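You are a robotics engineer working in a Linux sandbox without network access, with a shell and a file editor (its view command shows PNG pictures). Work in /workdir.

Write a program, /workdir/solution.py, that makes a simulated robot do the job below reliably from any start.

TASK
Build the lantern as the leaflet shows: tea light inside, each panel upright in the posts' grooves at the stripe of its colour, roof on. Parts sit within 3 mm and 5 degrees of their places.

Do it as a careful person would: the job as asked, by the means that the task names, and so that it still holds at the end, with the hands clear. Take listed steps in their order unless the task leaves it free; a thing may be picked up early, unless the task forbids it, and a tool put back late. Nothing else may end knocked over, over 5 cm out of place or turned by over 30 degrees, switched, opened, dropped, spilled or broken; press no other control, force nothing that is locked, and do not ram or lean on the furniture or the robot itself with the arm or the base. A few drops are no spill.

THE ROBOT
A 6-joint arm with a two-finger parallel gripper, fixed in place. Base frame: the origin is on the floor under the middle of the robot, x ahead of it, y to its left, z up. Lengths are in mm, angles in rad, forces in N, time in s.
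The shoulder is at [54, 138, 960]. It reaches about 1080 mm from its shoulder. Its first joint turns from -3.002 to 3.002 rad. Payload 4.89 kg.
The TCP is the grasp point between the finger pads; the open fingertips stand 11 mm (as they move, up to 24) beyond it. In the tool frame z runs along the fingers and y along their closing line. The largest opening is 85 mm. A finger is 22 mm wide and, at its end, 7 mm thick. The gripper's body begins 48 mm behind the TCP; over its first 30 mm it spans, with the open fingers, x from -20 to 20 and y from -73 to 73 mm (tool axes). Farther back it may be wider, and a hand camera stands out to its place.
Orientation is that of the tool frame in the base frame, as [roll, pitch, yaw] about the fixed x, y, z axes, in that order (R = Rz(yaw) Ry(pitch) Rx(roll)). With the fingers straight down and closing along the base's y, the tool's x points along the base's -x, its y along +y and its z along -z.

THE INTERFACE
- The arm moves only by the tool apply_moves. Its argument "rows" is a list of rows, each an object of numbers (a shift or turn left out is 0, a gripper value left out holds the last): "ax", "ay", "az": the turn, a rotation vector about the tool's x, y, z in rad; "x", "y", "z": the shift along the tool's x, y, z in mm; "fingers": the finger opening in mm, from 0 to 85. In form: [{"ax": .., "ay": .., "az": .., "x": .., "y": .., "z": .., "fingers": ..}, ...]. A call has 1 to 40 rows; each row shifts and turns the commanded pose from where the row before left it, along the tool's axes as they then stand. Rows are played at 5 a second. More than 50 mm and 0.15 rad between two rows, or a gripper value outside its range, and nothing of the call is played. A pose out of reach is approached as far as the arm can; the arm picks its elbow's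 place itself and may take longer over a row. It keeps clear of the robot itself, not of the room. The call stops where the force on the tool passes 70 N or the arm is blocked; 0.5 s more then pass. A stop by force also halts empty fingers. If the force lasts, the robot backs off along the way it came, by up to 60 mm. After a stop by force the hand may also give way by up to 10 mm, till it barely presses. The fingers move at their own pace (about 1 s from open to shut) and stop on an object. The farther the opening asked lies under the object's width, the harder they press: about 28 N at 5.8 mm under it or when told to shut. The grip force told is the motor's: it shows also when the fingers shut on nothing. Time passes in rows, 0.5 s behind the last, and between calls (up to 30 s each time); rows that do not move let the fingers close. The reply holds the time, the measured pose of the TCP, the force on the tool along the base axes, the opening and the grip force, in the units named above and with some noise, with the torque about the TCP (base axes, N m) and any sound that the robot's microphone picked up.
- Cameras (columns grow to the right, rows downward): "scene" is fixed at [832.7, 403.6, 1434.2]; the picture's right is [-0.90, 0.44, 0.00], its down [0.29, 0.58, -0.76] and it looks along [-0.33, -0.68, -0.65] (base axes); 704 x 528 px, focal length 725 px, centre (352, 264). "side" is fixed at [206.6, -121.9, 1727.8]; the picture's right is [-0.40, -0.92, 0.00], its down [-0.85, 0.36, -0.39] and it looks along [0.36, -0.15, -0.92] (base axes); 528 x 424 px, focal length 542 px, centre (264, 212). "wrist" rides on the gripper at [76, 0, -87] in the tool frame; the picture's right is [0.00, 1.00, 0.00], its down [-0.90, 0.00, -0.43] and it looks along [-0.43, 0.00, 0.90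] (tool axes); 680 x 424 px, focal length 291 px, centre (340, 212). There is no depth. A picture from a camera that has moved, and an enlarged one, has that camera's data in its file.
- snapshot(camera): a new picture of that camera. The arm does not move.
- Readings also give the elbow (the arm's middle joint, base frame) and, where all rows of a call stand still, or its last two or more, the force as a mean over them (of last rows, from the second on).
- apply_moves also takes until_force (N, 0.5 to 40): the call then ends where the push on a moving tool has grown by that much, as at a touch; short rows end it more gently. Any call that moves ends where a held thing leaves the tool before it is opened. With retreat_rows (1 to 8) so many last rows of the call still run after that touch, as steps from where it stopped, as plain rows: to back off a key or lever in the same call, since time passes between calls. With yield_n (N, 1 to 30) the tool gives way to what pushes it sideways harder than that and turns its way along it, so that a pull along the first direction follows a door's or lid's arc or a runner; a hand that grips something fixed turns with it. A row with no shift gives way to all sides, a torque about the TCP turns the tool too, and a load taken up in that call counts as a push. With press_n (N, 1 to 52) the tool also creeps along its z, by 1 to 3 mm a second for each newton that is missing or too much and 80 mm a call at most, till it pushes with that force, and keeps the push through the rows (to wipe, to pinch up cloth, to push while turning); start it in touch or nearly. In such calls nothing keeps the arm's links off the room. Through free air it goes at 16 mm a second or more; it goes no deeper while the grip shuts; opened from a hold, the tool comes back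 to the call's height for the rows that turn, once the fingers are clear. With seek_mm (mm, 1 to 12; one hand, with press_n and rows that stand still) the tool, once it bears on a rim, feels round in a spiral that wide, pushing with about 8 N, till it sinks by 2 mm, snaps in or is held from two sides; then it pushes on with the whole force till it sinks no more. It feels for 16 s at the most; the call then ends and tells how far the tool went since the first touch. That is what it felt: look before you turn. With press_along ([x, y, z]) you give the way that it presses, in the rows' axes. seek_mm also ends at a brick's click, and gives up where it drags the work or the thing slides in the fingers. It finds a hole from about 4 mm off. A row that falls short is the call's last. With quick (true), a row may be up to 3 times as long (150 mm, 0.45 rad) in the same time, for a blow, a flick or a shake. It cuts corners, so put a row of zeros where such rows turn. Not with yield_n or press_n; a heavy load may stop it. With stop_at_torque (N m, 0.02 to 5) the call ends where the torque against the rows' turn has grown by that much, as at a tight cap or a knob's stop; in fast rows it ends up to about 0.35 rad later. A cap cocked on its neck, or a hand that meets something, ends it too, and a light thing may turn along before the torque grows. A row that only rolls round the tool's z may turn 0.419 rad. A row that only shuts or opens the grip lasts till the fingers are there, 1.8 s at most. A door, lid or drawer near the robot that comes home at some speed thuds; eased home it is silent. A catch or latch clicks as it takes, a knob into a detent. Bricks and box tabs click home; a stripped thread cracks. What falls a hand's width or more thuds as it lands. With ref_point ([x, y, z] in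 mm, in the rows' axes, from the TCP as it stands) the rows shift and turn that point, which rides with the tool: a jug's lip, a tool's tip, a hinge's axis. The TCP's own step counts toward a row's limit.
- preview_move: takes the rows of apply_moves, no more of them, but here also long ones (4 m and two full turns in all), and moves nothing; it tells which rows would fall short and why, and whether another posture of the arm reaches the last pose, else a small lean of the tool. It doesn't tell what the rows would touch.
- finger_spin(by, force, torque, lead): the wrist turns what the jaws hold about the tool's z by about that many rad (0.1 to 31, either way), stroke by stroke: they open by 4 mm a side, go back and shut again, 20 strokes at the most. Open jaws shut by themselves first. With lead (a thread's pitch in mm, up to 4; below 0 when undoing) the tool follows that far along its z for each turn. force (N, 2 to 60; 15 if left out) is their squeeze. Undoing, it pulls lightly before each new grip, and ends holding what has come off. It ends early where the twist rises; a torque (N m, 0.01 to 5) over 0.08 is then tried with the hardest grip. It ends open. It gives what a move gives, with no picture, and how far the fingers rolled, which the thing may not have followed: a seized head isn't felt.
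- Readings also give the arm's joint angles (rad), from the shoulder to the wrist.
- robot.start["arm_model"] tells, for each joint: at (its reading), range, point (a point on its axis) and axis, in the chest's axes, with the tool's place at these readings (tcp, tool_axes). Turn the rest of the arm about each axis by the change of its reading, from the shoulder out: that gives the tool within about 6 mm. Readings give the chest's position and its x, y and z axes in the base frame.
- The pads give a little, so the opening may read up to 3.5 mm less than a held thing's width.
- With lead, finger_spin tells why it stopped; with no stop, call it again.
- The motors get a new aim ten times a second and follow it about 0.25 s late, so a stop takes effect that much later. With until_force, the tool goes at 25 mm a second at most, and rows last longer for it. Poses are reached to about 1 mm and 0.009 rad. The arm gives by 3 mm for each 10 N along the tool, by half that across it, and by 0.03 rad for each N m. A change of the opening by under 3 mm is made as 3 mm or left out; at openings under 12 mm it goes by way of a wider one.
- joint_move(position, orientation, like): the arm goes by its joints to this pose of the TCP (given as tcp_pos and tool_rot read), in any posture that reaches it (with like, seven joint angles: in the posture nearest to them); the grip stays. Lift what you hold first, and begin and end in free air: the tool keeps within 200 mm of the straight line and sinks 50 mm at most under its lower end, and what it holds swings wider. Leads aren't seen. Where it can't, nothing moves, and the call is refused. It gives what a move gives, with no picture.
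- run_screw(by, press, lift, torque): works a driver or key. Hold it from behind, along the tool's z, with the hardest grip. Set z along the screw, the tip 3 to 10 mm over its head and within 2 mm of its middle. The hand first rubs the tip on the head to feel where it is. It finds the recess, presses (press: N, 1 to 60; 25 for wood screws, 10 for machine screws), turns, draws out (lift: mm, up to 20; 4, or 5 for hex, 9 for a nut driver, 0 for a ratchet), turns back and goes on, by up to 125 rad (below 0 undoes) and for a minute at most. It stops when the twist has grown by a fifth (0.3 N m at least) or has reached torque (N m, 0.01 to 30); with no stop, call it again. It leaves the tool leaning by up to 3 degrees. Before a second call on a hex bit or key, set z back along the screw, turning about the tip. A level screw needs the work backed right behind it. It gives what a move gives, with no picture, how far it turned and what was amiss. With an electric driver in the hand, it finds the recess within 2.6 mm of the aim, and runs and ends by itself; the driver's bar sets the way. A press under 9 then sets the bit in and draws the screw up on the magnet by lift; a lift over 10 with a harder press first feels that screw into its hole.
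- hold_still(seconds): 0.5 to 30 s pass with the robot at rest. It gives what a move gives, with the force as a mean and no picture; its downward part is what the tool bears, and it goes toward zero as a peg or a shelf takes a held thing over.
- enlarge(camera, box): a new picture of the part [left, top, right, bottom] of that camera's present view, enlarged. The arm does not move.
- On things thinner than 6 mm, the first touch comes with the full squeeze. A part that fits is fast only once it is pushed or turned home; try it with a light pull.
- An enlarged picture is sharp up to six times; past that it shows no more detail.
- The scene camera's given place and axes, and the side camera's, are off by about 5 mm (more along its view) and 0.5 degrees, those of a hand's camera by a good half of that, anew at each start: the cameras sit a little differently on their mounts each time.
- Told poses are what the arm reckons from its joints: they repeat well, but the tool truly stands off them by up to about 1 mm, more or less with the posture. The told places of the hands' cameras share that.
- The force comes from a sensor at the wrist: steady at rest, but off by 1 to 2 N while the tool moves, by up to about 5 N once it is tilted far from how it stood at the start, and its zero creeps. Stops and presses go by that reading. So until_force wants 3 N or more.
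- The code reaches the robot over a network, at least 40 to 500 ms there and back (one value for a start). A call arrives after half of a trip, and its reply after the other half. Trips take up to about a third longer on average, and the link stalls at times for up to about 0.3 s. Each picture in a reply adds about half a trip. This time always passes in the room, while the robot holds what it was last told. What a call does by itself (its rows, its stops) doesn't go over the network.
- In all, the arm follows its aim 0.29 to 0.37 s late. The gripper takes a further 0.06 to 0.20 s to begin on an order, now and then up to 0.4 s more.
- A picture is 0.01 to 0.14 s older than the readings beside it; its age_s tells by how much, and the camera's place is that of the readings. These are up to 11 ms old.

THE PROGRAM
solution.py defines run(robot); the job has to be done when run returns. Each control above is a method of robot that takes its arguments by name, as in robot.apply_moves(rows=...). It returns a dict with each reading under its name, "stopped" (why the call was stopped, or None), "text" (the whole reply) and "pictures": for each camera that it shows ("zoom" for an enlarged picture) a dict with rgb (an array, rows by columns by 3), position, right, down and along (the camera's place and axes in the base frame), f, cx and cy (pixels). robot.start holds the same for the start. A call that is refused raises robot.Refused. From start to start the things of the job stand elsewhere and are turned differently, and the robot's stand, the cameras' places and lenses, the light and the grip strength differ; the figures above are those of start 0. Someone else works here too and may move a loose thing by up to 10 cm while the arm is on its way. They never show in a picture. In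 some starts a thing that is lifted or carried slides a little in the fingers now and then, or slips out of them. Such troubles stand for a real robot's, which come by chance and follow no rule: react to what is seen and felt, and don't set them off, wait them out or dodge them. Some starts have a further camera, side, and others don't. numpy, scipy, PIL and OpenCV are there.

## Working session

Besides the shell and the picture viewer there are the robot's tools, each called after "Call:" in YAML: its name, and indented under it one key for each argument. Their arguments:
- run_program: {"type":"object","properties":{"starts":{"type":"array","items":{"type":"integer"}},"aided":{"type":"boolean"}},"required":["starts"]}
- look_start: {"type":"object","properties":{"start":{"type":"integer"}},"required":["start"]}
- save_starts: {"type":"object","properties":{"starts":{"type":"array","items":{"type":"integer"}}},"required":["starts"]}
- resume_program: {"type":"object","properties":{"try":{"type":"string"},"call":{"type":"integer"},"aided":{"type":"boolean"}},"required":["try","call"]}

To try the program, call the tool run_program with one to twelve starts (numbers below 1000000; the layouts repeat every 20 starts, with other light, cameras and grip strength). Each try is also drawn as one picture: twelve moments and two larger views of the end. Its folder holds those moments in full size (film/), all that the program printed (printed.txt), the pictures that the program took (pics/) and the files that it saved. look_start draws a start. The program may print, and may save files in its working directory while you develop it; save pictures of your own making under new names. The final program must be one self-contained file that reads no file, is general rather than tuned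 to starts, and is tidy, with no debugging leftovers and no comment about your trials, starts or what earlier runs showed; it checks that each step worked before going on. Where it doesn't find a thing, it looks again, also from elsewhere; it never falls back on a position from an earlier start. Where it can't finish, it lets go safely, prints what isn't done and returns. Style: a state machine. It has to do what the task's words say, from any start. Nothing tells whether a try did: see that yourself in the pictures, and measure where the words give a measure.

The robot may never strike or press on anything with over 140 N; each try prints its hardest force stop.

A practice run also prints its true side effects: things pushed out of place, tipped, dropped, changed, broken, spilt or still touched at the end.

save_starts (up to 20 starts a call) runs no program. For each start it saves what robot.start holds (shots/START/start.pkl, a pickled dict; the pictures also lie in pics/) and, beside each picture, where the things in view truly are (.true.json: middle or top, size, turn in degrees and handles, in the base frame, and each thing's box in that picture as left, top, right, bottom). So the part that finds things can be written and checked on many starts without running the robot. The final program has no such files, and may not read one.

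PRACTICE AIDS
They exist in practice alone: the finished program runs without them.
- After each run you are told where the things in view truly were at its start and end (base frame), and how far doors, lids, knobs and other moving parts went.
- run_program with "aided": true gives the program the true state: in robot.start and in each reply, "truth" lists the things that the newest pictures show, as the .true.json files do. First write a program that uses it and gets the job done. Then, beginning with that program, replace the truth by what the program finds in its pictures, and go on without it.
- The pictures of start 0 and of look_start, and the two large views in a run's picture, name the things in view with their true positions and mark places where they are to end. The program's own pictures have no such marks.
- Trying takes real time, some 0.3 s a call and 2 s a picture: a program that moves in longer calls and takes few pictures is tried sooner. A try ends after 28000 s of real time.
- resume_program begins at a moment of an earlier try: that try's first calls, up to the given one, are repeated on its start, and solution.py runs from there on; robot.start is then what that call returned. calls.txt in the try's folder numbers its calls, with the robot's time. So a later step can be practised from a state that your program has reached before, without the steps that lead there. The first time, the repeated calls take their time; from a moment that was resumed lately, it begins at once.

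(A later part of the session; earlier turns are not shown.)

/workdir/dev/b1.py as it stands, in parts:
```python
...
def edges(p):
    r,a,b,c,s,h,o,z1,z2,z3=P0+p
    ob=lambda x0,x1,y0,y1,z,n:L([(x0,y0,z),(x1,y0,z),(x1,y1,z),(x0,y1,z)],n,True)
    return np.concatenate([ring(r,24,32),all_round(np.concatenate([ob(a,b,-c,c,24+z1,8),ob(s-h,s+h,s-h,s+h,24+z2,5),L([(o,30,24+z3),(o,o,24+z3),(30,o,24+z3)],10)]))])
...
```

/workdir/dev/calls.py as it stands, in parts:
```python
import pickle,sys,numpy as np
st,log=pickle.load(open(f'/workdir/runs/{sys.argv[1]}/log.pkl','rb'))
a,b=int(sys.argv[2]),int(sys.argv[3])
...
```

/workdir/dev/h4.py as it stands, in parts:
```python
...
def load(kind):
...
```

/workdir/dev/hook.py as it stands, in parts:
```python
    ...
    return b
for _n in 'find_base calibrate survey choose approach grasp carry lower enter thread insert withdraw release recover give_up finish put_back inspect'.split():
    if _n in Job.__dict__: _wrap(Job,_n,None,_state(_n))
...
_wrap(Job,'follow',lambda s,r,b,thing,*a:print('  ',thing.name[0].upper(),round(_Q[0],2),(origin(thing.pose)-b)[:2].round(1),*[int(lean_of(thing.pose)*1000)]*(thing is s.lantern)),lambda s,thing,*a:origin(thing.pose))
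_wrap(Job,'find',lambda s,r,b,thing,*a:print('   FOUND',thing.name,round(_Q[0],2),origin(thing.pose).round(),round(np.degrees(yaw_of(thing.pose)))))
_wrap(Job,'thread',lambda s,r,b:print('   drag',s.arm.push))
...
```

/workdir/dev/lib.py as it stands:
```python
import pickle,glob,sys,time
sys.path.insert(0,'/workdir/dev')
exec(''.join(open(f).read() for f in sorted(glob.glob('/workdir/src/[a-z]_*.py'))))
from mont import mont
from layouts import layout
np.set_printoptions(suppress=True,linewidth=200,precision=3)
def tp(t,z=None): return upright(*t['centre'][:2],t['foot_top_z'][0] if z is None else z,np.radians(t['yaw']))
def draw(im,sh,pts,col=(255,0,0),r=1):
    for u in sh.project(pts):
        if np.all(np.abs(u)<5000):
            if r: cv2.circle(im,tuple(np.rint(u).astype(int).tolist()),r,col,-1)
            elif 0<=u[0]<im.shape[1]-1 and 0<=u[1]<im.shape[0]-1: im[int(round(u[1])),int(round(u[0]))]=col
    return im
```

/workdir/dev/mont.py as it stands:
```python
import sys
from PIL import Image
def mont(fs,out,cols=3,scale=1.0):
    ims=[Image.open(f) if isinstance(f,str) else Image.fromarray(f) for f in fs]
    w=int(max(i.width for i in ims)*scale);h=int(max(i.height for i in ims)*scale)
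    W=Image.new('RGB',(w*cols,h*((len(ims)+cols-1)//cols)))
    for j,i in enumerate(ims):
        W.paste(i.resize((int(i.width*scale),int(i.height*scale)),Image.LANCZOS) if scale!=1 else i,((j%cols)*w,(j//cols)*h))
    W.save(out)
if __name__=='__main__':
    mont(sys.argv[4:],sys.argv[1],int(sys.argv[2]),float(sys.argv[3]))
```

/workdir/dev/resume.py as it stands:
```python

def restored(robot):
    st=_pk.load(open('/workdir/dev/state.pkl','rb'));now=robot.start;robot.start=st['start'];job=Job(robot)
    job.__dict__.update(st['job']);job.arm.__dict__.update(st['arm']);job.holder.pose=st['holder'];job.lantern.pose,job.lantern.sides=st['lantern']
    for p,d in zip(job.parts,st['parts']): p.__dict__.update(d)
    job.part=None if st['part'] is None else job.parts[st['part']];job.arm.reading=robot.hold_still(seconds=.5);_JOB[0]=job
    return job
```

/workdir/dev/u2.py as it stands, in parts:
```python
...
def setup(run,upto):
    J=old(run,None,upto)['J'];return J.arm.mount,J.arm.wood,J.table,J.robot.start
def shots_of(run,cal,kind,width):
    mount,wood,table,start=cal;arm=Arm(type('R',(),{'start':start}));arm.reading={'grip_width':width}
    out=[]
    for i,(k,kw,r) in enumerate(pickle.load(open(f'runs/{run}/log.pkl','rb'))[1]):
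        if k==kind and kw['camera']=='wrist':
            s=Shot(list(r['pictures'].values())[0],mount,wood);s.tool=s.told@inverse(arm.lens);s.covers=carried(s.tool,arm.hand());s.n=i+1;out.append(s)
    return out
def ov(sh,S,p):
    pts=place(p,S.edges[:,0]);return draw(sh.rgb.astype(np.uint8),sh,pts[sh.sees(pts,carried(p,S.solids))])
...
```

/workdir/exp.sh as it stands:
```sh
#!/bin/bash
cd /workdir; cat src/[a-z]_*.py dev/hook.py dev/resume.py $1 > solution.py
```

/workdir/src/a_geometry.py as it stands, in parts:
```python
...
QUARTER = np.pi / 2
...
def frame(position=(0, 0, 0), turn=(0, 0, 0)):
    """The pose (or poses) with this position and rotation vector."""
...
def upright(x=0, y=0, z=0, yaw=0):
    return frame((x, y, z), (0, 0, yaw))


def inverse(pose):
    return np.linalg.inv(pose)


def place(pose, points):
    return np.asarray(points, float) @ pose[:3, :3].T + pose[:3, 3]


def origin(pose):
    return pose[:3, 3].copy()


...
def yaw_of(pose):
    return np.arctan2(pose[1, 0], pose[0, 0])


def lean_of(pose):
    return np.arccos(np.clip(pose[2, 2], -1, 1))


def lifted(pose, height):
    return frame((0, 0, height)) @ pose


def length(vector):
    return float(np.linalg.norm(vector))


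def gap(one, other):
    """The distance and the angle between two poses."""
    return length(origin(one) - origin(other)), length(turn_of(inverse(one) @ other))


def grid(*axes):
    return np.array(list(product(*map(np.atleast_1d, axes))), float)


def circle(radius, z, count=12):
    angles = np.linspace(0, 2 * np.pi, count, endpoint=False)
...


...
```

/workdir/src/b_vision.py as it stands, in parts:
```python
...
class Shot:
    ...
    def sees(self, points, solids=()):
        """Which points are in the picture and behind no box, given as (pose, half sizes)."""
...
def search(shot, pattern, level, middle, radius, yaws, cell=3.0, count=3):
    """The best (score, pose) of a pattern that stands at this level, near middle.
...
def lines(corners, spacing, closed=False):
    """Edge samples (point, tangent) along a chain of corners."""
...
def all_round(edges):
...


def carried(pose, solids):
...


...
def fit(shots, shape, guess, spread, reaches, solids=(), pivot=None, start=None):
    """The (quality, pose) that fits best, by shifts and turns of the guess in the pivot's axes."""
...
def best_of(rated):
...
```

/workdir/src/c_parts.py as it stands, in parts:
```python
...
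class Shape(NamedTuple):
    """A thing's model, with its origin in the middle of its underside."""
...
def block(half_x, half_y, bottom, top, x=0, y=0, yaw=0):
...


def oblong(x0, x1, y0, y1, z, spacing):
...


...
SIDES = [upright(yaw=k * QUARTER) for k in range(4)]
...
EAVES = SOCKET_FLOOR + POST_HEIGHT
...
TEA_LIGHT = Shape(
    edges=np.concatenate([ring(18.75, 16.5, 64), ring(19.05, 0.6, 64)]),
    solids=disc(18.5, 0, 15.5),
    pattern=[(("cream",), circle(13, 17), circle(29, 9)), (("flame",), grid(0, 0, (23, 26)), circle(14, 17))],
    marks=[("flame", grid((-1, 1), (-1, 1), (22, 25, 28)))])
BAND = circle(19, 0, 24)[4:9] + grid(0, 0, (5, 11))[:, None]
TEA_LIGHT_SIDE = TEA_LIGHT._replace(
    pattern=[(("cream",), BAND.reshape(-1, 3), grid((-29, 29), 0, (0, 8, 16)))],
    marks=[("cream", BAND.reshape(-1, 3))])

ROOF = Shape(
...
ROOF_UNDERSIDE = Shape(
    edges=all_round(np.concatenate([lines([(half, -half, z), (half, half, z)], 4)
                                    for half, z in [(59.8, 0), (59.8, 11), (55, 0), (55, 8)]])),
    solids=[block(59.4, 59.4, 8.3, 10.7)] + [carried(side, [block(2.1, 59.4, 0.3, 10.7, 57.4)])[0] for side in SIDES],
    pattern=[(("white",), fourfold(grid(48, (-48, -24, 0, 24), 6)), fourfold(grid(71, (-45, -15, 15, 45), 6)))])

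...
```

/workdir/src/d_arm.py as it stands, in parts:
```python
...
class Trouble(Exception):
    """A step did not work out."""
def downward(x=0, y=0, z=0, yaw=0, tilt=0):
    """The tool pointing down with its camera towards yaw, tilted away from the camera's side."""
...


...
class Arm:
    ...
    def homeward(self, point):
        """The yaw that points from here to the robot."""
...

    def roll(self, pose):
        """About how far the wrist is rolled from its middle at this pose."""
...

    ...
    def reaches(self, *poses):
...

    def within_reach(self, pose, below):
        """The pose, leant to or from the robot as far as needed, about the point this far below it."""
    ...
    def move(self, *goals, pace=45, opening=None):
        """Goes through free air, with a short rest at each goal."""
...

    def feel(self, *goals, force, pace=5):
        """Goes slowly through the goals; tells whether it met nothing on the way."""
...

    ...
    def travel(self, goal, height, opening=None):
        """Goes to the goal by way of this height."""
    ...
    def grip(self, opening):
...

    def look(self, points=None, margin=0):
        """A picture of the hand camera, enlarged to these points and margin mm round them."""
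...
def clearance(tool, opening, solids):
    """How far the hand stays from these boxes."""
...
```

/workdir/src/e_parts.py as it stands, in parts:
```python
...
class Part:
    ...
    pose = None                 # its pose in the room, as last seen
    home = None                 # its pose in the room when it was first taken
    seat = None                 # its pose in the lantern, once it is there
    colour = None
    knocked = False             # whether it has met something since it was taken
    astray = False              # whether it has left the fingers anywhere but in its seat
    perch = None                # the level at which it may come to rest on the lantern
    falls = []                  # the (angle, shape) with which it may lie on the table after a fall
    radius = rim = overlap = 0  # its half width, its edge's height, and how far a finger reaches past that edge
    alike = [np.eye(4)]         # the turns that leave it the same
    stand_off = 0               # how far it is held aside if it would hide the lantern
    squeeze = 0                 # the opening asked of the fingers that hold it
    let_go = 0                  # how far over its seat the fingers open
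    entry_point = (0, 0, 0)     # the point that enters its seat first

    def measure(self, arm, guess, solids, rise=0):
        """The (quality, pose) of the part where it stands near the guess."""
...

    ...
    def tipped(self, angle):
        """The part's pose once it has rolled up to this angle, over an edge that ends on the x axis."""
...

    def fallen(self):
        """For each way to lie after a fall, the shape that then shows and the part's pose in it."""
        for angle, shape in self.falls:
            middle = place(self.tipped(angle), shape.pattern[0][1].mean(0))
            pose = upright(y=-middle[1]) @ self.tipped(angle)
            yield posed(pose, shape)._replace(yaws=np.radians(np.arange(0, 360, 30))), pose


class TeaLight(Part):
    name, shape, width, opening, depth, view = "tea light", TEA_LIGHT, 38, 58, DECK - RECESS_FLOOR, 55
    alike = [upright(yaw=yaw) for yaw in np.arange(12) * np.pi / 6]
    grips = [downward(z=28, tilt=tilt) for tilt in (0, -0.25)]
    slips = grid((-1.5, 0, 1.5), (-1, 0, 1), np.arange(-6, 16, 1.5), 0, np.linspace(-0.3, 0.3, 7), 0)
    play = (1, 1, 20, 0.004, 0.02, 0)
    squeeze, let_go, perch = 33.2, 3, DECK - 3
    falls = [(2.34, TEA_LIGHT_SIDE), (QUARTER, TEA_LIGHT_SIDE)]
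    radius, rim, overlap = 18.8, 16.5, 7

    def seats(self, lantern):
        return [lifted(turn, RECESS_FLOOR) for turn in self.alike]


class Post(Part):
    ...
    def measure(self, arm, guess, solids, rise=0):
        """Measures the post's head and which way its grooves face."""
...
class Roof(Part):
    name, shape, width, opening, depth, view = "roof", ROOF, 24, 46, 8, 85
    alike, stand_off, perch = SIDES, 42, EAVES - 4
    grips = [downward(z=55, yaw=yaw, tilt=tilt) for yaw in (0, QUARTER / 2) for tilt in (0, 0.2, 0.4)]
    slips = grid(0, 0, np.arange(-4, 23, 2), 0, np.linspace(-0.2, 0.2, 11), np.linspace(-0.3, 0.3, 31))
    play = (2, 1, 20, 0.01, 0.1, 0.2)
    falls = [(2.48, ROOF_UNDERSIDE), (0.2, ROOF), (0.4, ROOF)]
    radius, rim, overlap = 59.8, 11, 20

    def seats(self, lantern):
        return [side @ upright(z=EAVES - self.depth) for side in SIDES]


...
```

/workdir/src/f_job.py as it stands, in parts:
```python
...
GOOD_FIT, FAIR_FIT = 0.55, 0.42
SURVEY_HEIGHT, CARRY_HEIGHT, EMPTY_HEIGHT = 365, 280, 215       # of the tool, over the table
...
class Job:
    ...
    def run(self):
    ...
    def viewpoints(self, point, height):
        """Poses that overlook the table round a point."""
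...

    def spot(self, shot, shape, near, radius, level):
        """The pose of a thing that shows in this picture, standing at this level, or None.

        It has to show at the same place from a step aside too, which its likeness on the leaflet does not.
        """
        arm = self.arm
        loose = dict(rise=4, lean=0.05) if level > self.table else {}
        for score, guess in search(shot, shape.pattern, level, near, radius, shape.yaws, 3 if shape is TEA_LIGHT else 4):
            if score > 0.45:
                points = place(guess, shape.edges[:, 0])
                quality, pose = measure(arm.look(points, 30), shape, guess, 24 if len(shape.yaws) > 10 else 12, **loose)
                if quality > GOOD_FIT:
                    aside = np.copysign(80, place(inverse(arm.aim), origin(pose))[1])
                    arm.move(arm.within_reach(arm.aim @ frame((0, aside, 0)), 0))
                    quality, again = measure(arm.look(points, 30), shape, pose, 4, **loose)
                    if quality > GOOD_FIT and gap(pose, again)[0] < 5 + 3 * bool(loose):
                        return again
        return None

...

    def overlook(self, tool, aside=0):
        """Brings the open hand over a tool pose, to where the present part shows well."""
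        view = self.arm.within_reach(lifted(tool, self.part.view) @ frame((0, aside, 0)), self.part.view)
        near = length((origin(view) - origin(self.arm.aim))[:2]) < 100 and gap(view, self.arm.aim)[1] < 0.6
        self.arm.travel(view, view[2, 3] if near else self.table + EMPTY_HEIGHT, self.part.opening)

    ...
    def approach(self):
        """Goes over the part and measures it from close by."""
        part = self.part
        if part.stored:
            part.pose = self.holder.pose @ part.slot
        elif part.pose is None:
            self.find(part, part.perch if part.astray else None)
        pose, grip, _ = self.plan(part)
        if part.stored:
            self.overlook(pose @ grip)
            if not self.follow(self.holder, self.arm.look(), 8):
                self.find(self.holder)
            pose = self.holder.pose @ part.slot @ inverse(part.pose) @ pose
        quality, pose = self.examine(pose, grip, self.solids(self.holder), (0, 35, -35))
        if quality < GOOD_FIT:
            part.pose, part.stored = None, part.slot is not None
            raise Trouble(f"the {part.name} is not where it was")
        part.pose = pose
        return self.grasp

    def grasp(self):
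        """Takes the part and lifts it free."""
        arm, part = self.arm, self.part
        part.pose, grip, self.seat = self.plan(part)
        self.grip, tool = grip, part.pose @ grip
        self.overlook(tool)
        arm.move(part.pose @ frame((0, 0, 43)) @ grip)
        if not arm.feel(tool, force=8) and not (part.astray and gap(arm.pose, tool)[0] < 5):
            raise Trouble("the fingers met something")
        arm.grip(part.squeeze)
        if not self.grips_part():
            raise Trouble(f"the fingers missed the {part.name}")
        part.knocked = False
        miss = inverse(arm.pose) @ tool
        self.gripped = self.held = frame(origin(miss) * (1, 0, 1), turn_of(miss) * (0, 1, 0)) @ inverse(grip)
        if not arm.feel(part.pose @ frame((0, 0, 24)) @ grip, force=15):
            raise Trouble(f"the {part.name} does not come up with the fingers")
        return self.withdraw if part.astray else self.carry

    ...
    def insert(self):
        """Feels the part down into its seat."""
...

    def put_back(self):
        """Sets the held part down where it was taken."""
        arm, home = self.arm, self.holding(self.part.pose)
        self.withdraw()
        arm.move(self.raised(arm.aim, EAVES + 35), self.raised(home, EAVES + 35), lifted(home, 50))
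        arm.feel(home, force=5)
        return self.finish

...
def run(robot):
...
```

View /workdir/pics/a.png

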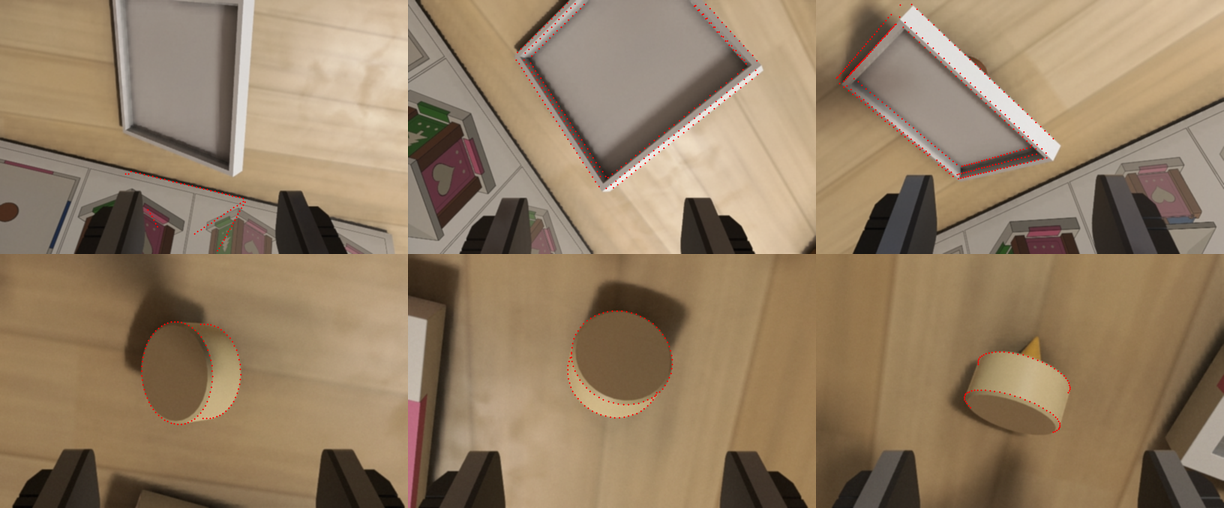

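```bash
cd /workdir && cat > dev/u3.py <<'EOF'
__name__='x';exec(open('/workdir/dev/u2.py').read())
cal=setup('032_start60',24);shots=shots_of('037_start60',cal,'enlarge',46)
part=Roof();S,rest=next(part.fallen());g=upright(593,-407,cal[2],np.radians(143))@rest
def shape(outer,inner,depth,top=11):
    e=all_round(np.concatenate([lines([(h,-h,z),(h,h,z)],4) for h,z in [(outer,0),(outer,top),(inner,0),(inner,depth)]]))
    sol=[block(outer-.4,outer-.4,depth+.3,top-.3)]+[carried(s,[block((outer-inner)/2-.3,outer-.4,.3,top-.3,(outer+inner)/2)])[0] for s in SIDES]
    return Shape(e,sol)
R=[]
for outer in (59.8,):
  for inner in (55,55.5,56,56.5,57):
    for depth in (7,8,9):
        q,p=fit(shots,shape(outer,inner,depth),g,(3,3,2,.03,.03,.03),(3,2,1.5,1,.7,.5,.4));R.append((q,outer,inner,depth,p))
R.sort(key=lambda r:-r[0])
for r in R[:5]: print(np.round(r[:4],2),origin(r[4]@inverse(rest)).round(1),lean_of(r[4]))
q,o,i,d,p=R[0];mont([ov(sh,shape(o,i,d),p) for sh in shots[1:]],'pics/a.png',2,1)
EOF
python3 dev/u3.py
```

```text
[ 0.75 59.8  56.    9.  ] [ 592.6 -407.2  736.9] 2.465700582897471
[ 0.72 59.8  56.    7.  ] [ 592.6 -407.2  736.9] 2.4657964774220242
[ 0.71 59.8  56.    8.  ] [ 592.7 -407.2  736.8] 2.465070170375947
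[ 0.63 59.8  56.5   9.  ] [ 592.6 -407.1  736.6] 2.462739778964314
[ 0.62 59.8  56.5   7.  ] [ 592.7 -407.1  736.6] 2.4631540577099127
```

View /workdir/pics/a.png

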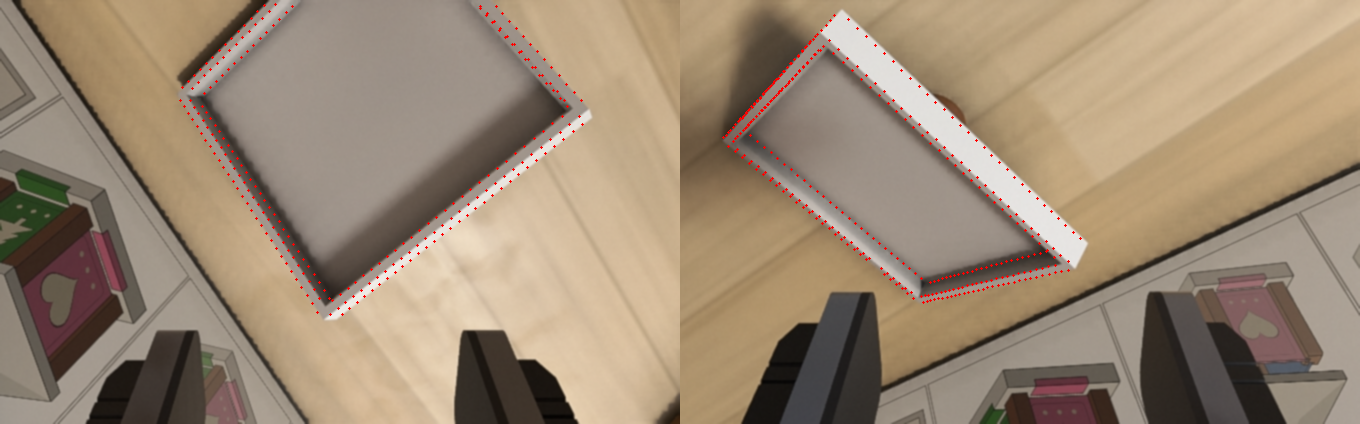

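```bash
cd /workdir && python3 - <<'EOF'
p='src/c_parts.py';s=open(p).read()
s=s.replace('''    edges=all_round(np.concatenate([lines([(half, -half, z), (half, half, z)], 4)
                                    for half, z in [(59.8, 0), (59.8, 11), (55, 0), (55, 8)]])),
    solids=[block(59.4, 59.4, 8.3, 10.7)] + [carried(side, [block(2.1, 59.4, 0.3, 10.7, 57.4)])[0] for side in SIDES],
''','''    edges=np.concatenate([oblong(-half, half, -half, half, z, 4) for half, z in [(59.8, 0), (59.8, 11), (56, 0)]]),
    solids=[block(59.4, 59.4, 0.3, 10.7)],
''')
s=s.replace('''BAND = circle(19, 0, 24)[4:9] + grid(0, 0, (5, 11))[:, None]
TEA_LIGHT_SIDE = TEA_LIGHT._replace(
    pattern=[(("cream",), BAND.reshape(-1, 3), grid((-29, 29), 0, (0, 8, 16)))],
    marks=[("cream", BAND.reshape(-1, 3))])
''','''BAND = grid((-8, -4, 0, 4, 8), 18, (5, 11))
TEA_LIGHT_SIDE = TEA_LIGHT._replace(pattern=[(("cream",), BAND, grid((-29, 29), 0, (0, 8, 16)))], marks=[("cream", BAND)])
''')
open(p,'w').write(s)

p='src/f_job.py';s=open(p).read()
old=s[s.index('    def spot(self'):s.index('    def overlook(self')]
new='''    def overviews(self, near):
        """Pictures of the table round a point, from one viewpoint after the other."""
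        height = self.table + SURVEY_HEIGHT + 50 * (self.held is not None)
        for viewpoint in self.viewpoints((*near[:2], self.table), height):
            self.arm.travel(viewpoint, self.table + CARRY_HEIGHT)
            yield self.arm.look()

    def spot(self, shot, shape, near, radius, level, fallen=False):
        """The pose of a thing that shows in this picture, lying at this level, or None.

        It has to show at the same place from a step aside too, which its likeness on the leaflet does not.
        """
        arm = self.arm
        loose = dict(rise=4, lean=0.05) if fallen or level > self.table else {}
        small = abs(shape.edges[:, 0]).max() < 45
        slack = 24 if len(shape.yaws) > 10 and not small else 12
        for score, guess in search(shot, shape.pattern, level, near, radius, shape.yaws, 3 if small else 4):
            points = place(guess, shape.edges[:, 0])
            if score > 0.45 and shot.sees(points).mean() > 0.5:
                close = arm.look(points, 30)
                quality, pose = best_of(measure(close, shape, guess @ upright(yaw=yaw), slack, **loose)
                                        for yaw in (shape.yaws if fallen else [0]))
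                if quality > GOOD_FIT:
                    aside = np.copysign(80, place(inverse(arm.aim), origin(pose))[1])
                    arm.move(arm.within_reach(arm.aim @ frame((0, aside, 0)), 0))
                    quality, again = measure(arm.look(points, 30), shape, pose, 4, **loose)
                    if quality > GOOD_FIT and gap(pose, again)[0] < 5 + 3 * bool(loose):
                        return again
        return None

    def find(self, thing, dropped=False):
        """Looks for a thing on the table; for a dropped part on the lantern too, and then as it may have fallen."""
        near = origin(self.lantern.pose if thing.pose is None else thing.pose)
        table = (near, 480, self.table)
        standing = [(thing.shape, np.eye(4), table)]
        if dropped:
            standing.insert(0, (thing.shape, np.eye(4), (origin(self.lantern.pose), 70, self.table + thing.perch)))
        fallen = [(shape, rest, (*table, True)) for shape, rest in thing.fallen()] if dropped else []
        for ways in filter(None, (standing, fallen)):
            for shot in self.overviews(near):
                for shape, rest, where in ways:
                    pose = self.spot(shot, shape, *where)
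                    if pose is not None:
                        thing.pose = pose @ rest
                        return
        raise Trouble(f"the {thing.name} is not to be seen")

'''
s=s.replace(old,new)
s=s.replace('''            self.find(part, part.perch if part.astray else None)
''','''            self.find(part, part.astray)
            if lean_of(part.pose) > 1:
                return self.tip_over
''')
s=s.replace('''        part.knocked = False
        miss =''','''        part.knocked, part.home = False, part.pose if part.home is None else part.home
        miss =''')
s=s.replace('''    def put_back(self):''','''    def tip_over(self):
        """Raises an overturned part's upper edge with one finger and leads it over till the part falls on its foot.

        The roof needs room for that, so it is pinched half way and taken to where it first stood.
        """
        arm, part = self.arm, self.part
        angle = min((angle for angle, _ in part.falls), key=lambda angle: abs(angle - lean_of(part.pose)))
        hinge, part.pose = part.pose @ inverse(part.tipped(angle)), None
        hinge = upright(*hinge[:2, 3], self.table, yaw_of(hinge))
        hand = min((downward(), downward(yaw=np.pi)), key=lambda hand: abs(arm.roll(hinge @ hand)))

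        def arc(hinge, first, last):
            return [hinge @ part.astride(angle) @ hand for angle in np.linspace(first, last, 7)]

        start = arc(hinge, angle, angle)[0] @ frame((0, -4 * hand[1, 1], 0))
        arm.travel(lifted(start, 50), self.table + EMPTY_HEIGHT, part.opening)
        if not arm.feel(start, force=5):
            raise Trouble("the fingers met something")
        if isinstance(part, Roof):
            arm.feel(*arc(hinge, angle, part.pinch), force=8)
            arm.grip(0)
            if not part.rim - 3.5 < arm.width < part.rim + 6:
                raise Trouble("the fingers missed the roof's edge")
            homes = [upright(*part.home[:2, 3], self.table, yaw) @ upright(y=-part.radius - part.rim)
                     for yaw in np.arange(12) * np.pi / 6]
            angle, hinge = part.pinch, min(homes, key=lambda home: self.effort(arc(home, part.pinch, 1)))
            standing = arc(hinge, angle, angle)[0]
            arm.travel(lifted(standing, 15), standing[2, 3] + EAVES + 20)
            arm.feel(standing, force=5)
            arm.grip(part.opening)
        arm.feel(*arc(hinge, angle, 1), force=8)
        arm.move(lifted(arm.aim, 50))
        return self.approach

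    def effort(self, tools):
        """How awkward it is to take the open hand through these poses."""
        room = min(20, *(clearance(tool, self.part.opening, self.solids()) for tool in tools))
        return abs(self.arm.roll(tools[0])) - 0.3 * room + 100 * (not self.arm.reaches(*tools))

    def put_back(self):''')
open(p,'w').write(s)

p='src/e_parts.py';s=open(p).read()
s=s.replace('''    def fallen(self):''','''    def astride(self, angle):
        """Where the open hand has one finger behind the upper edge of the part that is tipped so."""
        return frame(place(self.tipped(angle), (0, self.radius, self.rim)) + (0, self.opening / 2, 19 - self.overlap))

    def fallen(self):''')
s=s.replace('''    radius, rim, overlap = 59.8, 11, 20
''','''    radius, rim, overlap = 59.8, 11, 20
    pinch = 2.05                # the angle at which its upper edge fits between shut fingers
''')
open(p,'w').write(s)
p='dev/hook.py';s=open(p).read()
s=s.replace("put_back inspect'","put_back inspect tip_over'").replace("round(np.degrees(yaw_of(thing.pose)))))","round(np.degrees(yaw_of(thing.pose))),'lean %.2f'%lean_of(thing.pose)))")
open(p,'w').write(s)
EOF
cat > dev/e5.py <<'EOF'
# dev only: goes on with the search for a part that was dropped
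def _run(robot):
    job=restored(robot);arm=job.arm;part=job.part;arm.aim=arm.pose
    part.home=part.pose if part.pose is not None else upright(574,-347,735);part.pose=None;part.astray=True;job.held=None
    job.troubles=5;job.find_base=job.approach
    if part.name!='roof': job.choose=lambda:job.finish
    job.run()
EOF
./exp.sh dev/e5.py
```

```text
(no output)
```

Call:
resume_program:
  try: "runs/034_start60"
  call: 239

```text
start 60: the program ran to its end; ended at 732 s after 168 calls; force stops 0; side effects: none; picture: runs/038_start60/film.png
truly, at the start (base frame, mm): lantern base middle [486.0, -215.0, 747.0], turned 130.0 degrees; grooved post middle [638.0, -16.0, 806.0], turned -106.0 degrees; grooved post middle [734.0, -44.0, 806.0], turned -106.0 degrees; grooved post middle [686.0, -30.0, 806.0], turned 74.0 degrees; grooved post middle [782.0, -57.0, 806.0], turned -16.0 degrees; heart panel middle [664.0, -117.0, 798.0], turned -106.0 degrees; tree panel middle [741.0, -139.0, 798.0], turned -106.0 degrees; star panel middle [626.0, -106.0, 798.0], turned -106.0 degrees; house panel middle [703.0, -128.0, 798.0], turned -106.0 degrees; battery tea light middle [574.0, -347.0, 753.0], turned 91.0 degrees; lantern roof middle [456.0, -518.0, 761.0], turned 99.0 degrees; pincushion top middle [742.0, 85.0, 754.0], turned 45.0 degrees; china thimble middle [799.0, 141.0, 747.0], turned -135.0 degrees
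truly, at the end (base frame, mm): lantern base middle [485.0, -215.0, 747.0], turned 130.0 degrees; grooved post middle [549.0, -221.0, 806.0], turned 130.0 degrees; grooved post middle [491.0, -151.0, 806.0], turned -140.0 degrees; grooved post middle [479.0, -278.0, 806.0], turned 40.0 degrees; grooved post middle [422.0, -209.0, 806.0], turned -50.0 degrees; heart panel middle [520.0, -186.0, 814.0], turned -50.0 degrees; tree panel middle [456.0, -180.0, 814.0], turned 40.0 degrees; star panel middle [450.0, -243.0, 814.0], turned -50.0 degrees; house panel middle [515.0, -249.0, 814.0], turned 39.0 degrees; battery tea light middle [486.0, -215.0, 771.0], turned 102.0 degrees; lantern roof middle [469.0, -559.0, 761.0], turned -17.0 degrees; lantern leaflet middle [756.0, -540.0, 868.0], turned -141.0 degrees; teal short strip middle [310.0, -602.0, 744.0], turned -136.0 degrees; pink long strip middle [256.0, -571.0, 744.0], turned -134.0 degrees; pink short strip middle [315.0, -682.0, 744.0], turned -138.0 degrees; white square middle [256.0, -656.0, 744.0], turned -138.0 degrees
Not done: roof.
```

```bash
cd /workdir && cat runs/038_start60/out.txt
```

```text
 463.8 approach roof
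   FOUND roof 0.9 [ 590. -410.  783.] 143 lean 2.47
 534.9 tip_over roof
   w 0.0 27.6
tip_over: the fingers missed the roof's edge
 548.1 recover roof
 550.2 approach roof
   FOUND roof 0.89 [ 574. -432.  783.] 144 lean 2.47
 629.2 tip_over roof
   w 0.0 28.9
tip_over: the fingers missed the roof's edge
 642.5 recover roof
 645.0 approach roof
   FOUND roof 1.0 [ 528. -493.  784.] 143 lean 2.46
 716.5 tip_over roof
   w 0.0 28.0
tip_over: the fingers missed the roof's edge
 729.7 finish roof
Not done: roof.
```

View /workdir/runs/038_start60/film.png

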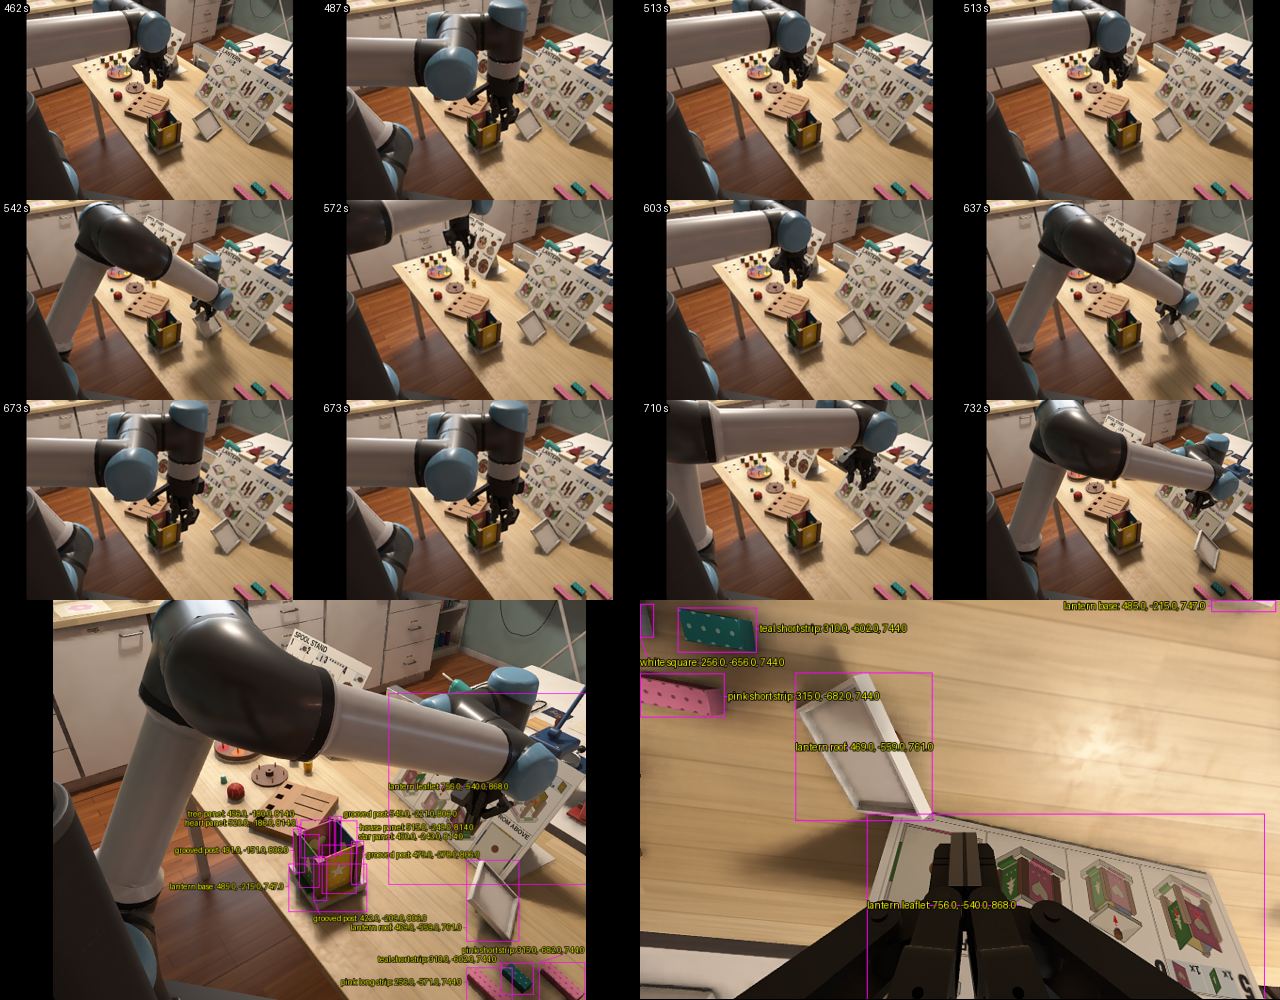

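```bash
cd /workdir && cat > dev/e6.py <<'EOF'
# dev only: tip_over with pictures on the way
def _run(robot):
    job=restored(robot);arm=job.arm;part=job.part;arm.aim=arm.pose
    part.home=part.pose;part.astray=True;job.held=None
    S,rest=next(part.fallen());g=upright(593,-407,job.table,np.radians(143))
    arm.travel(downward(593,-407,job.table+260,arm.homeward((593,-407)))@frame((50,0,0)),job.table+260,46)
    q,p=measure(arm.look(place(g,S.edges[:,0]),30),S,g,12,rise=4,lean=.05);print(q,origin(p));part.pose=p@rest
    feel=arm.feel;n=[0]
    def snap():
        robot.snapshot(camera='wrist');robot.enlarge(camera='scene',box=BOX);print('  ',robot.n,origin(arm.pose).round(1),arm.reading['force'],arm.width)
    def f(*goals,**k):
        for i in range(0,len(goals),3):
            r=feel(*goals[i:i+3],**k);snap()
        return r
    arm.feel=f
    try: job.tip_over()
    except Trouble as t: print(t)
    snap()
BOX=[400,215,580,350]
EOF
./exp.sh dev/e6.py
```

```text
(no output)
```

Call:
resume_program:
  try: "runs/034_start60"
  call: 239

```text
start 60: the program ran to its end; ended at 489 s after 19 calls; force stops 0; side effects: none; picture: runs/039_start60/film.png
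truly, at the start (base frame, mm): lantern base middle [486.0, -215.0, 747.0], turned 130.0 degrees; grooved post middle [638.0, -16.0, 806.0], turned -106.0 degrees; grooved post middle [734.0, -44.0, 806.0], turned -106.0 degrees; grooved post middle [686.0, -30.0, 806.0], turned 74.0 degrees; grooved post middle [782.0, -57.0, 806.0], turned -16.0 degrees; heart panel middle [664.0, -117.0, 798.0], turned -106.0 degrees; tree panel middle [741.0, -139.0, 798.0], turned -106.0 degrees; star panel middle [626.0, -106.0, 798.0], turned -106.0 degrees; house panel middle [703.0, -128.0, 798.0], turned -106.0 degrees; battery tea light middle [574.0, -347.0, 753.0], turned 91.0 degrees; lantern roof middle [456.0, -518.0, 761.0], turned 99.0 degrees; pincushion top middle [742.0, 85.0, 754.0], turned 45.0 degrees; china thimble middle [799.0, 141.0, 747.0], turned -135.0 degrees
truly, at the end (base frame, mm): lantern base middle [485.0, -215.0, 747.0], turned 130.0 degrees; grooved post middle [549.0, -221.0, 806.0], turned 130.0 degrees; grooved post middle [491.0, -151.0, 806.0], turned -140.0 degrees; grooved post middle [479.0, -278.0, 806.0], turned 40.0 degrees; grooved post middle [422.0, -209.0, 806.0], turned -50.0 degrees; heart panel middle [520.0, -186.0, 814.0], turned -50.0 degrees; tree panel middle [456.0, -180.0, 814.0], turned 40.0 degrees; star panel middle [450.0, -243.0, 814.0], turned -50.0 degrees; house panel middle [515.0, -249.0, 814.0], turned 39.0 degrees; battery tea light middle [486.0, -215.0, 771.0], turned 102.0 degrees; lantern roof middle [547.0, -466.0, 761.0], turned -35.0 degrees; lantern leaflet middle [756.0, -540.0, 868.0], turned -141.0 degrees; teal short strip middle [310.0, -602.0, 744.0], turned -136.0 degrees; parts holder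 middle [693.0, -95.0, 748.0], turned -106.0 degrees; pink long strip middle [256.0, -571.0, 744.0], turned -134.0 degrees; pink short strip middle [315.0, -682.0, 744.0], turned -138.0 degrees
   19 [ 586.1 -415.7  840.4] [0.1, 1.2, -0.5] 0.0
```

```bash
cd /workdir && cat runs/039_start60/out.txt; cat > dev/last.py <<'EOF'
"""last.py RUN camera [cols scale]: all pictures of that camera"""
import pickle,sys,cv2
sys.path.insert(0,'/workdir/dev')
from mont import mont
s,L=pickle.load(open(f'/workdir/runs/{sys.argv[1]}/log.pkl','rb'));ims=[]
for i,(k,kw,r) in enumerate(L):
    if (k,kw.get('camera')) in [tuple(a.split(':')) for a in sys.argv[2].split(',')]:
        im=cv2.resize(list(r['pictures'].values())[0]['rgb'],(680,424)).copy();cv2.putText(im,str(i+1),(4,24),0,.9,(0,255,0),2);ims.append(im)
mont(ims,'/workdir/pics/a.png',int(sys.argv[3]),float(sys.argv[4]))
EOF
python3 dev/last.py 039_start60 snapshot:wrist,enlarge:scene 4 .5
```

```text
0.8287671232876712 [ 592.859 -406.231  736.863]
 466.3 tip_over roof
   7 [ 611.6 -381.5  807.7] [0.2, 0.6, -0.3] 46.1
   10 [ 602.2 -393.2  820.5] [-0.1, 0.6, -0.8] 46.1
   13 [ 590.4 -410.2  836.1] [-0.2, 1.0, -0.5] 46.4
   16 [ 586.  -415.9  840.7] [0.2, 1.2, -0.9] 46.4
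   w 0.0 29.3
the fingers missed the roof's edge
   19 [ 586.1 -415.7  840.4] [0.1, 1.2, -0.5] 0.0
```

View /workdir/pics/a.png

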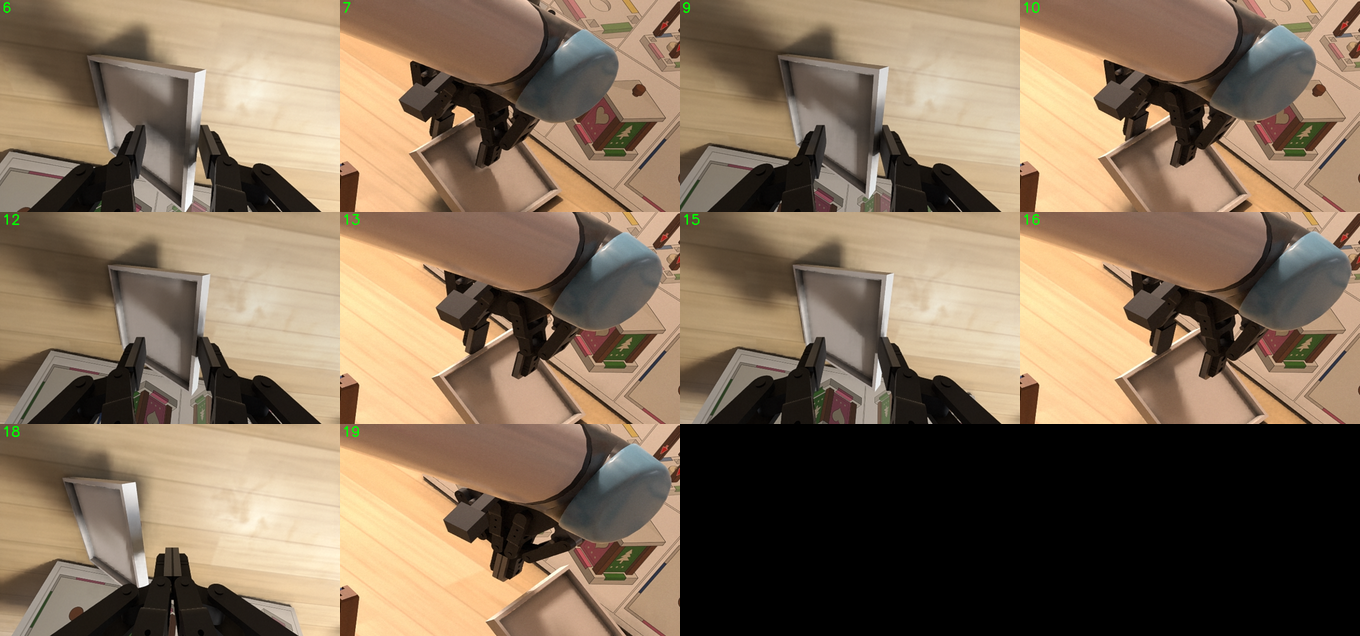

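```bash
cd /workdir && python3 - <<'EOF'
p='src/f_job.py';s=open(p).read()
old=s[s.index('    def tip_over(self'):s.index('    def put_back(self')]
new='''    def set_upright(self):
        """Takes an overturned part to where it first stood and lets it down there so that it falls on its foot."""
        arm, part = self.arm, self.part
        lying, part.pose = part.pose, None
        homes = [upright(*part.home[:2, 3], self.table, yaw) @ upright(y=-part.radius - part.rim) @ part.tipped(0.9)
                 for yaw in np.arange(12) * np.pi / 6]
        grip = min(part.edge_grips, key=lambda grip: self.awkwardness(lying @ grip))
        taking, giving = lying @ grip, min((home @ grip for home in homes), key=self.awkwardness)
        if clearance(taking, part.edge_opening, self.solids()) < 0 or not arm.reaches(taking, giving):
            return self.shove(taking, lying)
        back = frame((0, 0, -45))
        arm.travel(taking @ back, self.table + EMPTY_HEIGHT, part.edge_opening)
        if not arm.feel(taking, force=5):
            raise Trouble("the fingers met something")
        arm.grip(part.squeeze)
        if arm.width < part.squeeze + 1.2:
            raise Trouble(f"the fingers missed the {part.name}")
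        arm.travel(lifted(giving, 20), self.table + CARRY_HEIGHT + 20)
        arm.feel(lifted(giving, 2), force=4)
        arm.grip(part.edge_opening)
        arm.move(arm.aim @ back, pace=15)
        return self.approach

    def shove(self, taking, lying):
        """Slides an overturned part a little towards its low side, to make room for the hand."""
        arm, ahead = self.arm, -lying[:3, 2] * (1, 1, 0)
        tool = downward(*origin(taking), yaw_of(taking))
        arm.travel(lifted(tool, 45), self.table + EMPTY_HEIGHT, self.part.opening)
        if arm.feel(tool, force=5):
            arm.feel(frame(60 * ahead / length(ahead)) @ tool, force=3)
        raise Trouble(f"the {self.part.name} lay where the hand has no room")

    def awkwardness(self, tool):
        room = min(clearance(tool, self.part.edge_opening, self.solids()), 20)
        return abs(self.arm.roll(tool)) - 0.3 * room + 100 * (not self.arm.reaches(tool, tool @ frame((0, 0, -45))))

'''
s=s.replace(old,new).replace("return self.tip_over","return self.set_upright")
open(p,'w').write(s)

p='src/e_parts.py';s=open(p).read()
s=s.replace(s[s.index('    def astride'):s.index('    def fallen')],'')
s=s.replace("radius = rim = overlap = 0  # its half width, its edge's height, and how far a finger reaches past that edge","radius = rim = 0            # its half width and the height of its edge")
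s=s.replace('''    radius, rim, overlap = 18.8, 16.5, 7
''','''    radius, rim, edge_opening = 18.8, 16.5, 52
    edge_grips = [frame((0, 0, 8), (-1.75, 0, 0)) @ downward(z=14, yaw=-QUARTER)]
''')
s=s.replace('''    radius, rim, overlap = 59.8, 11, 20
    pinch = 2.05                # the angle at which its upper edge fits between shut fingers
''','''    radius, rim, edge_opening = 59.8, 11, 26
    edge_grips = [frame((x, 58, 5.5), (-1.92, 0, 0)) @ downward(z=3, yaw=yaw) for x in (0, -30, 30) for yaw in (0, np.pi)]
''')
open(p,'w').write(s)
p='dev/hook.py';s=open(p).read()
s=s.replace("inspect tip_over'","inspect set_upright'")
open(p,'w').write(s)
EOF
cat > dev/u4.py <<'EOF'
exec(open('/workdir/dev/lib.py').read())
for part in (TeaLight(),Roof()):
    for a in (part.falls[0][0],1.57,0.9):
        T=part.tipped(a)@part.edge_grips[0]
        print(part.name,a,'tcp',origin(T).round(1),'z',T[:3,2].round(2),'cam',place(T,(76,0,-87)).round(),'tip',place(T,(0,0,22)).round(1),'part z',part.tipped(a)[:3,2].round(2))
EOF
python3 dev/u4.py
```

```text
tea light 2.34 tcp [  0.  -14.8  31.1] z [-0.    0.56 -0.83] cam [   0. -126.   61.] tip [-0.  -2.5 12.8] part z [ 0.   -0.72 -0.7 ]
tea light 1.57 tcp [ 0.  11.  32.6] z [-0.   -0.18 -0.98] cam [  0. -48. 132.] tip [-0.   7.1 10.9] part z [ 0. -1.  0.]
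tea light 0.9 tcp [ 0.  32.4 28.9] z [-0.   -0.75 -0.66] cam [  0.  48. 143.] tip [-0.  15.9 14.4] part z [ 0.   -0.78  0.62]
roof 2.48 tcp [  0.  -91.2  79.3] z [ 0.    0.53 -0.85] cam [  76. -137.  153.] tip [  0.  -79.5  60.6] part z [ 0.   -0.61 -0.79]
roof 1.57 tcp [  0.    6.6 120.6] z [ 0.   -0.34 -0.94] cam [ 76.  36. 202.] tip [  0.   -0.9 100. ] part z [ 0. -1.  0.]
roof 0.9 tcp [ 0.  82.5 97.3] z [ 0.   -0.85 -0.52] cam [ 76. 157. 143.] tip [ 0.  63.7 85.8] part z [ 0.   -0.78  0.62]
```

```bash
cd /workdir && ls && wc -l src/*.py && cat build.sh exp.sh && ls dev bak
```

```text
bak
build.sh
dev
dump.py
dump.txt
dump2.py
exp.sh
pics
runs
shots
solution.py
src
start0
   91 src/a_geometry.py
  340 src/b_vision.py
  106 src/c_parts.py
  200 src/d_arm.py
  194 src/e_parts.py
  468 src/f_job.py
 1399 total
#!/bin/bash
cd /workdir; cat src/[a-z]_*.py > solution.py
[ "$1" = final ] || cat dev/hook.py >> solution.py
python3 -c "import ast;ast.parse(open('solution.py').read())" && wc -l solution.py
#!/bin/bash
cd /workdir; cat src/[a-z]_*.py dev/hook.py dev/resume.py $1 > solution.py
bak:
src016
src023
src031
src032

dev:
a1.py
b1.py
c1.py
c2.py
calls.py
e1.py
e2.py
e3.py
e4.py
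e5.py
e6.py
e_job_old.txt
h1.py
h10.npy
h10.py
h11.py
h12.npy
h12.py
h2.py
h3.py
h4.py
h5.py
h6.py
h7.py
h8.py
h9.py
held.pkl
held2.pkl
held3.pkl
hook.py
ims.pkl
inject.py
j1.py
j2.py
j3.py
j4.py
j5.py
last.py
layouts.py
lib.py
m1.py
m2.py
m3.py
m4.py
m5.py
mont.py
old.py
p1.py
p2.py
p3.py
p4.py
p5.py
p6.py
p7.py
pic.py
posts.pkl
posts2.pkl
r1.py
r2.py
replay.py
resume.py
s1.py
show.py
state.pkl
strips.py
sum.py
t1.py
t2.py
todo.txt
u1.py
u2.py
u3.py
u4.py
v.py
x1.py
x2.py
x3.py
x4.py
x5.py
x6.py
x7.py
x_drop.py
x_first.py
xlib.py
```

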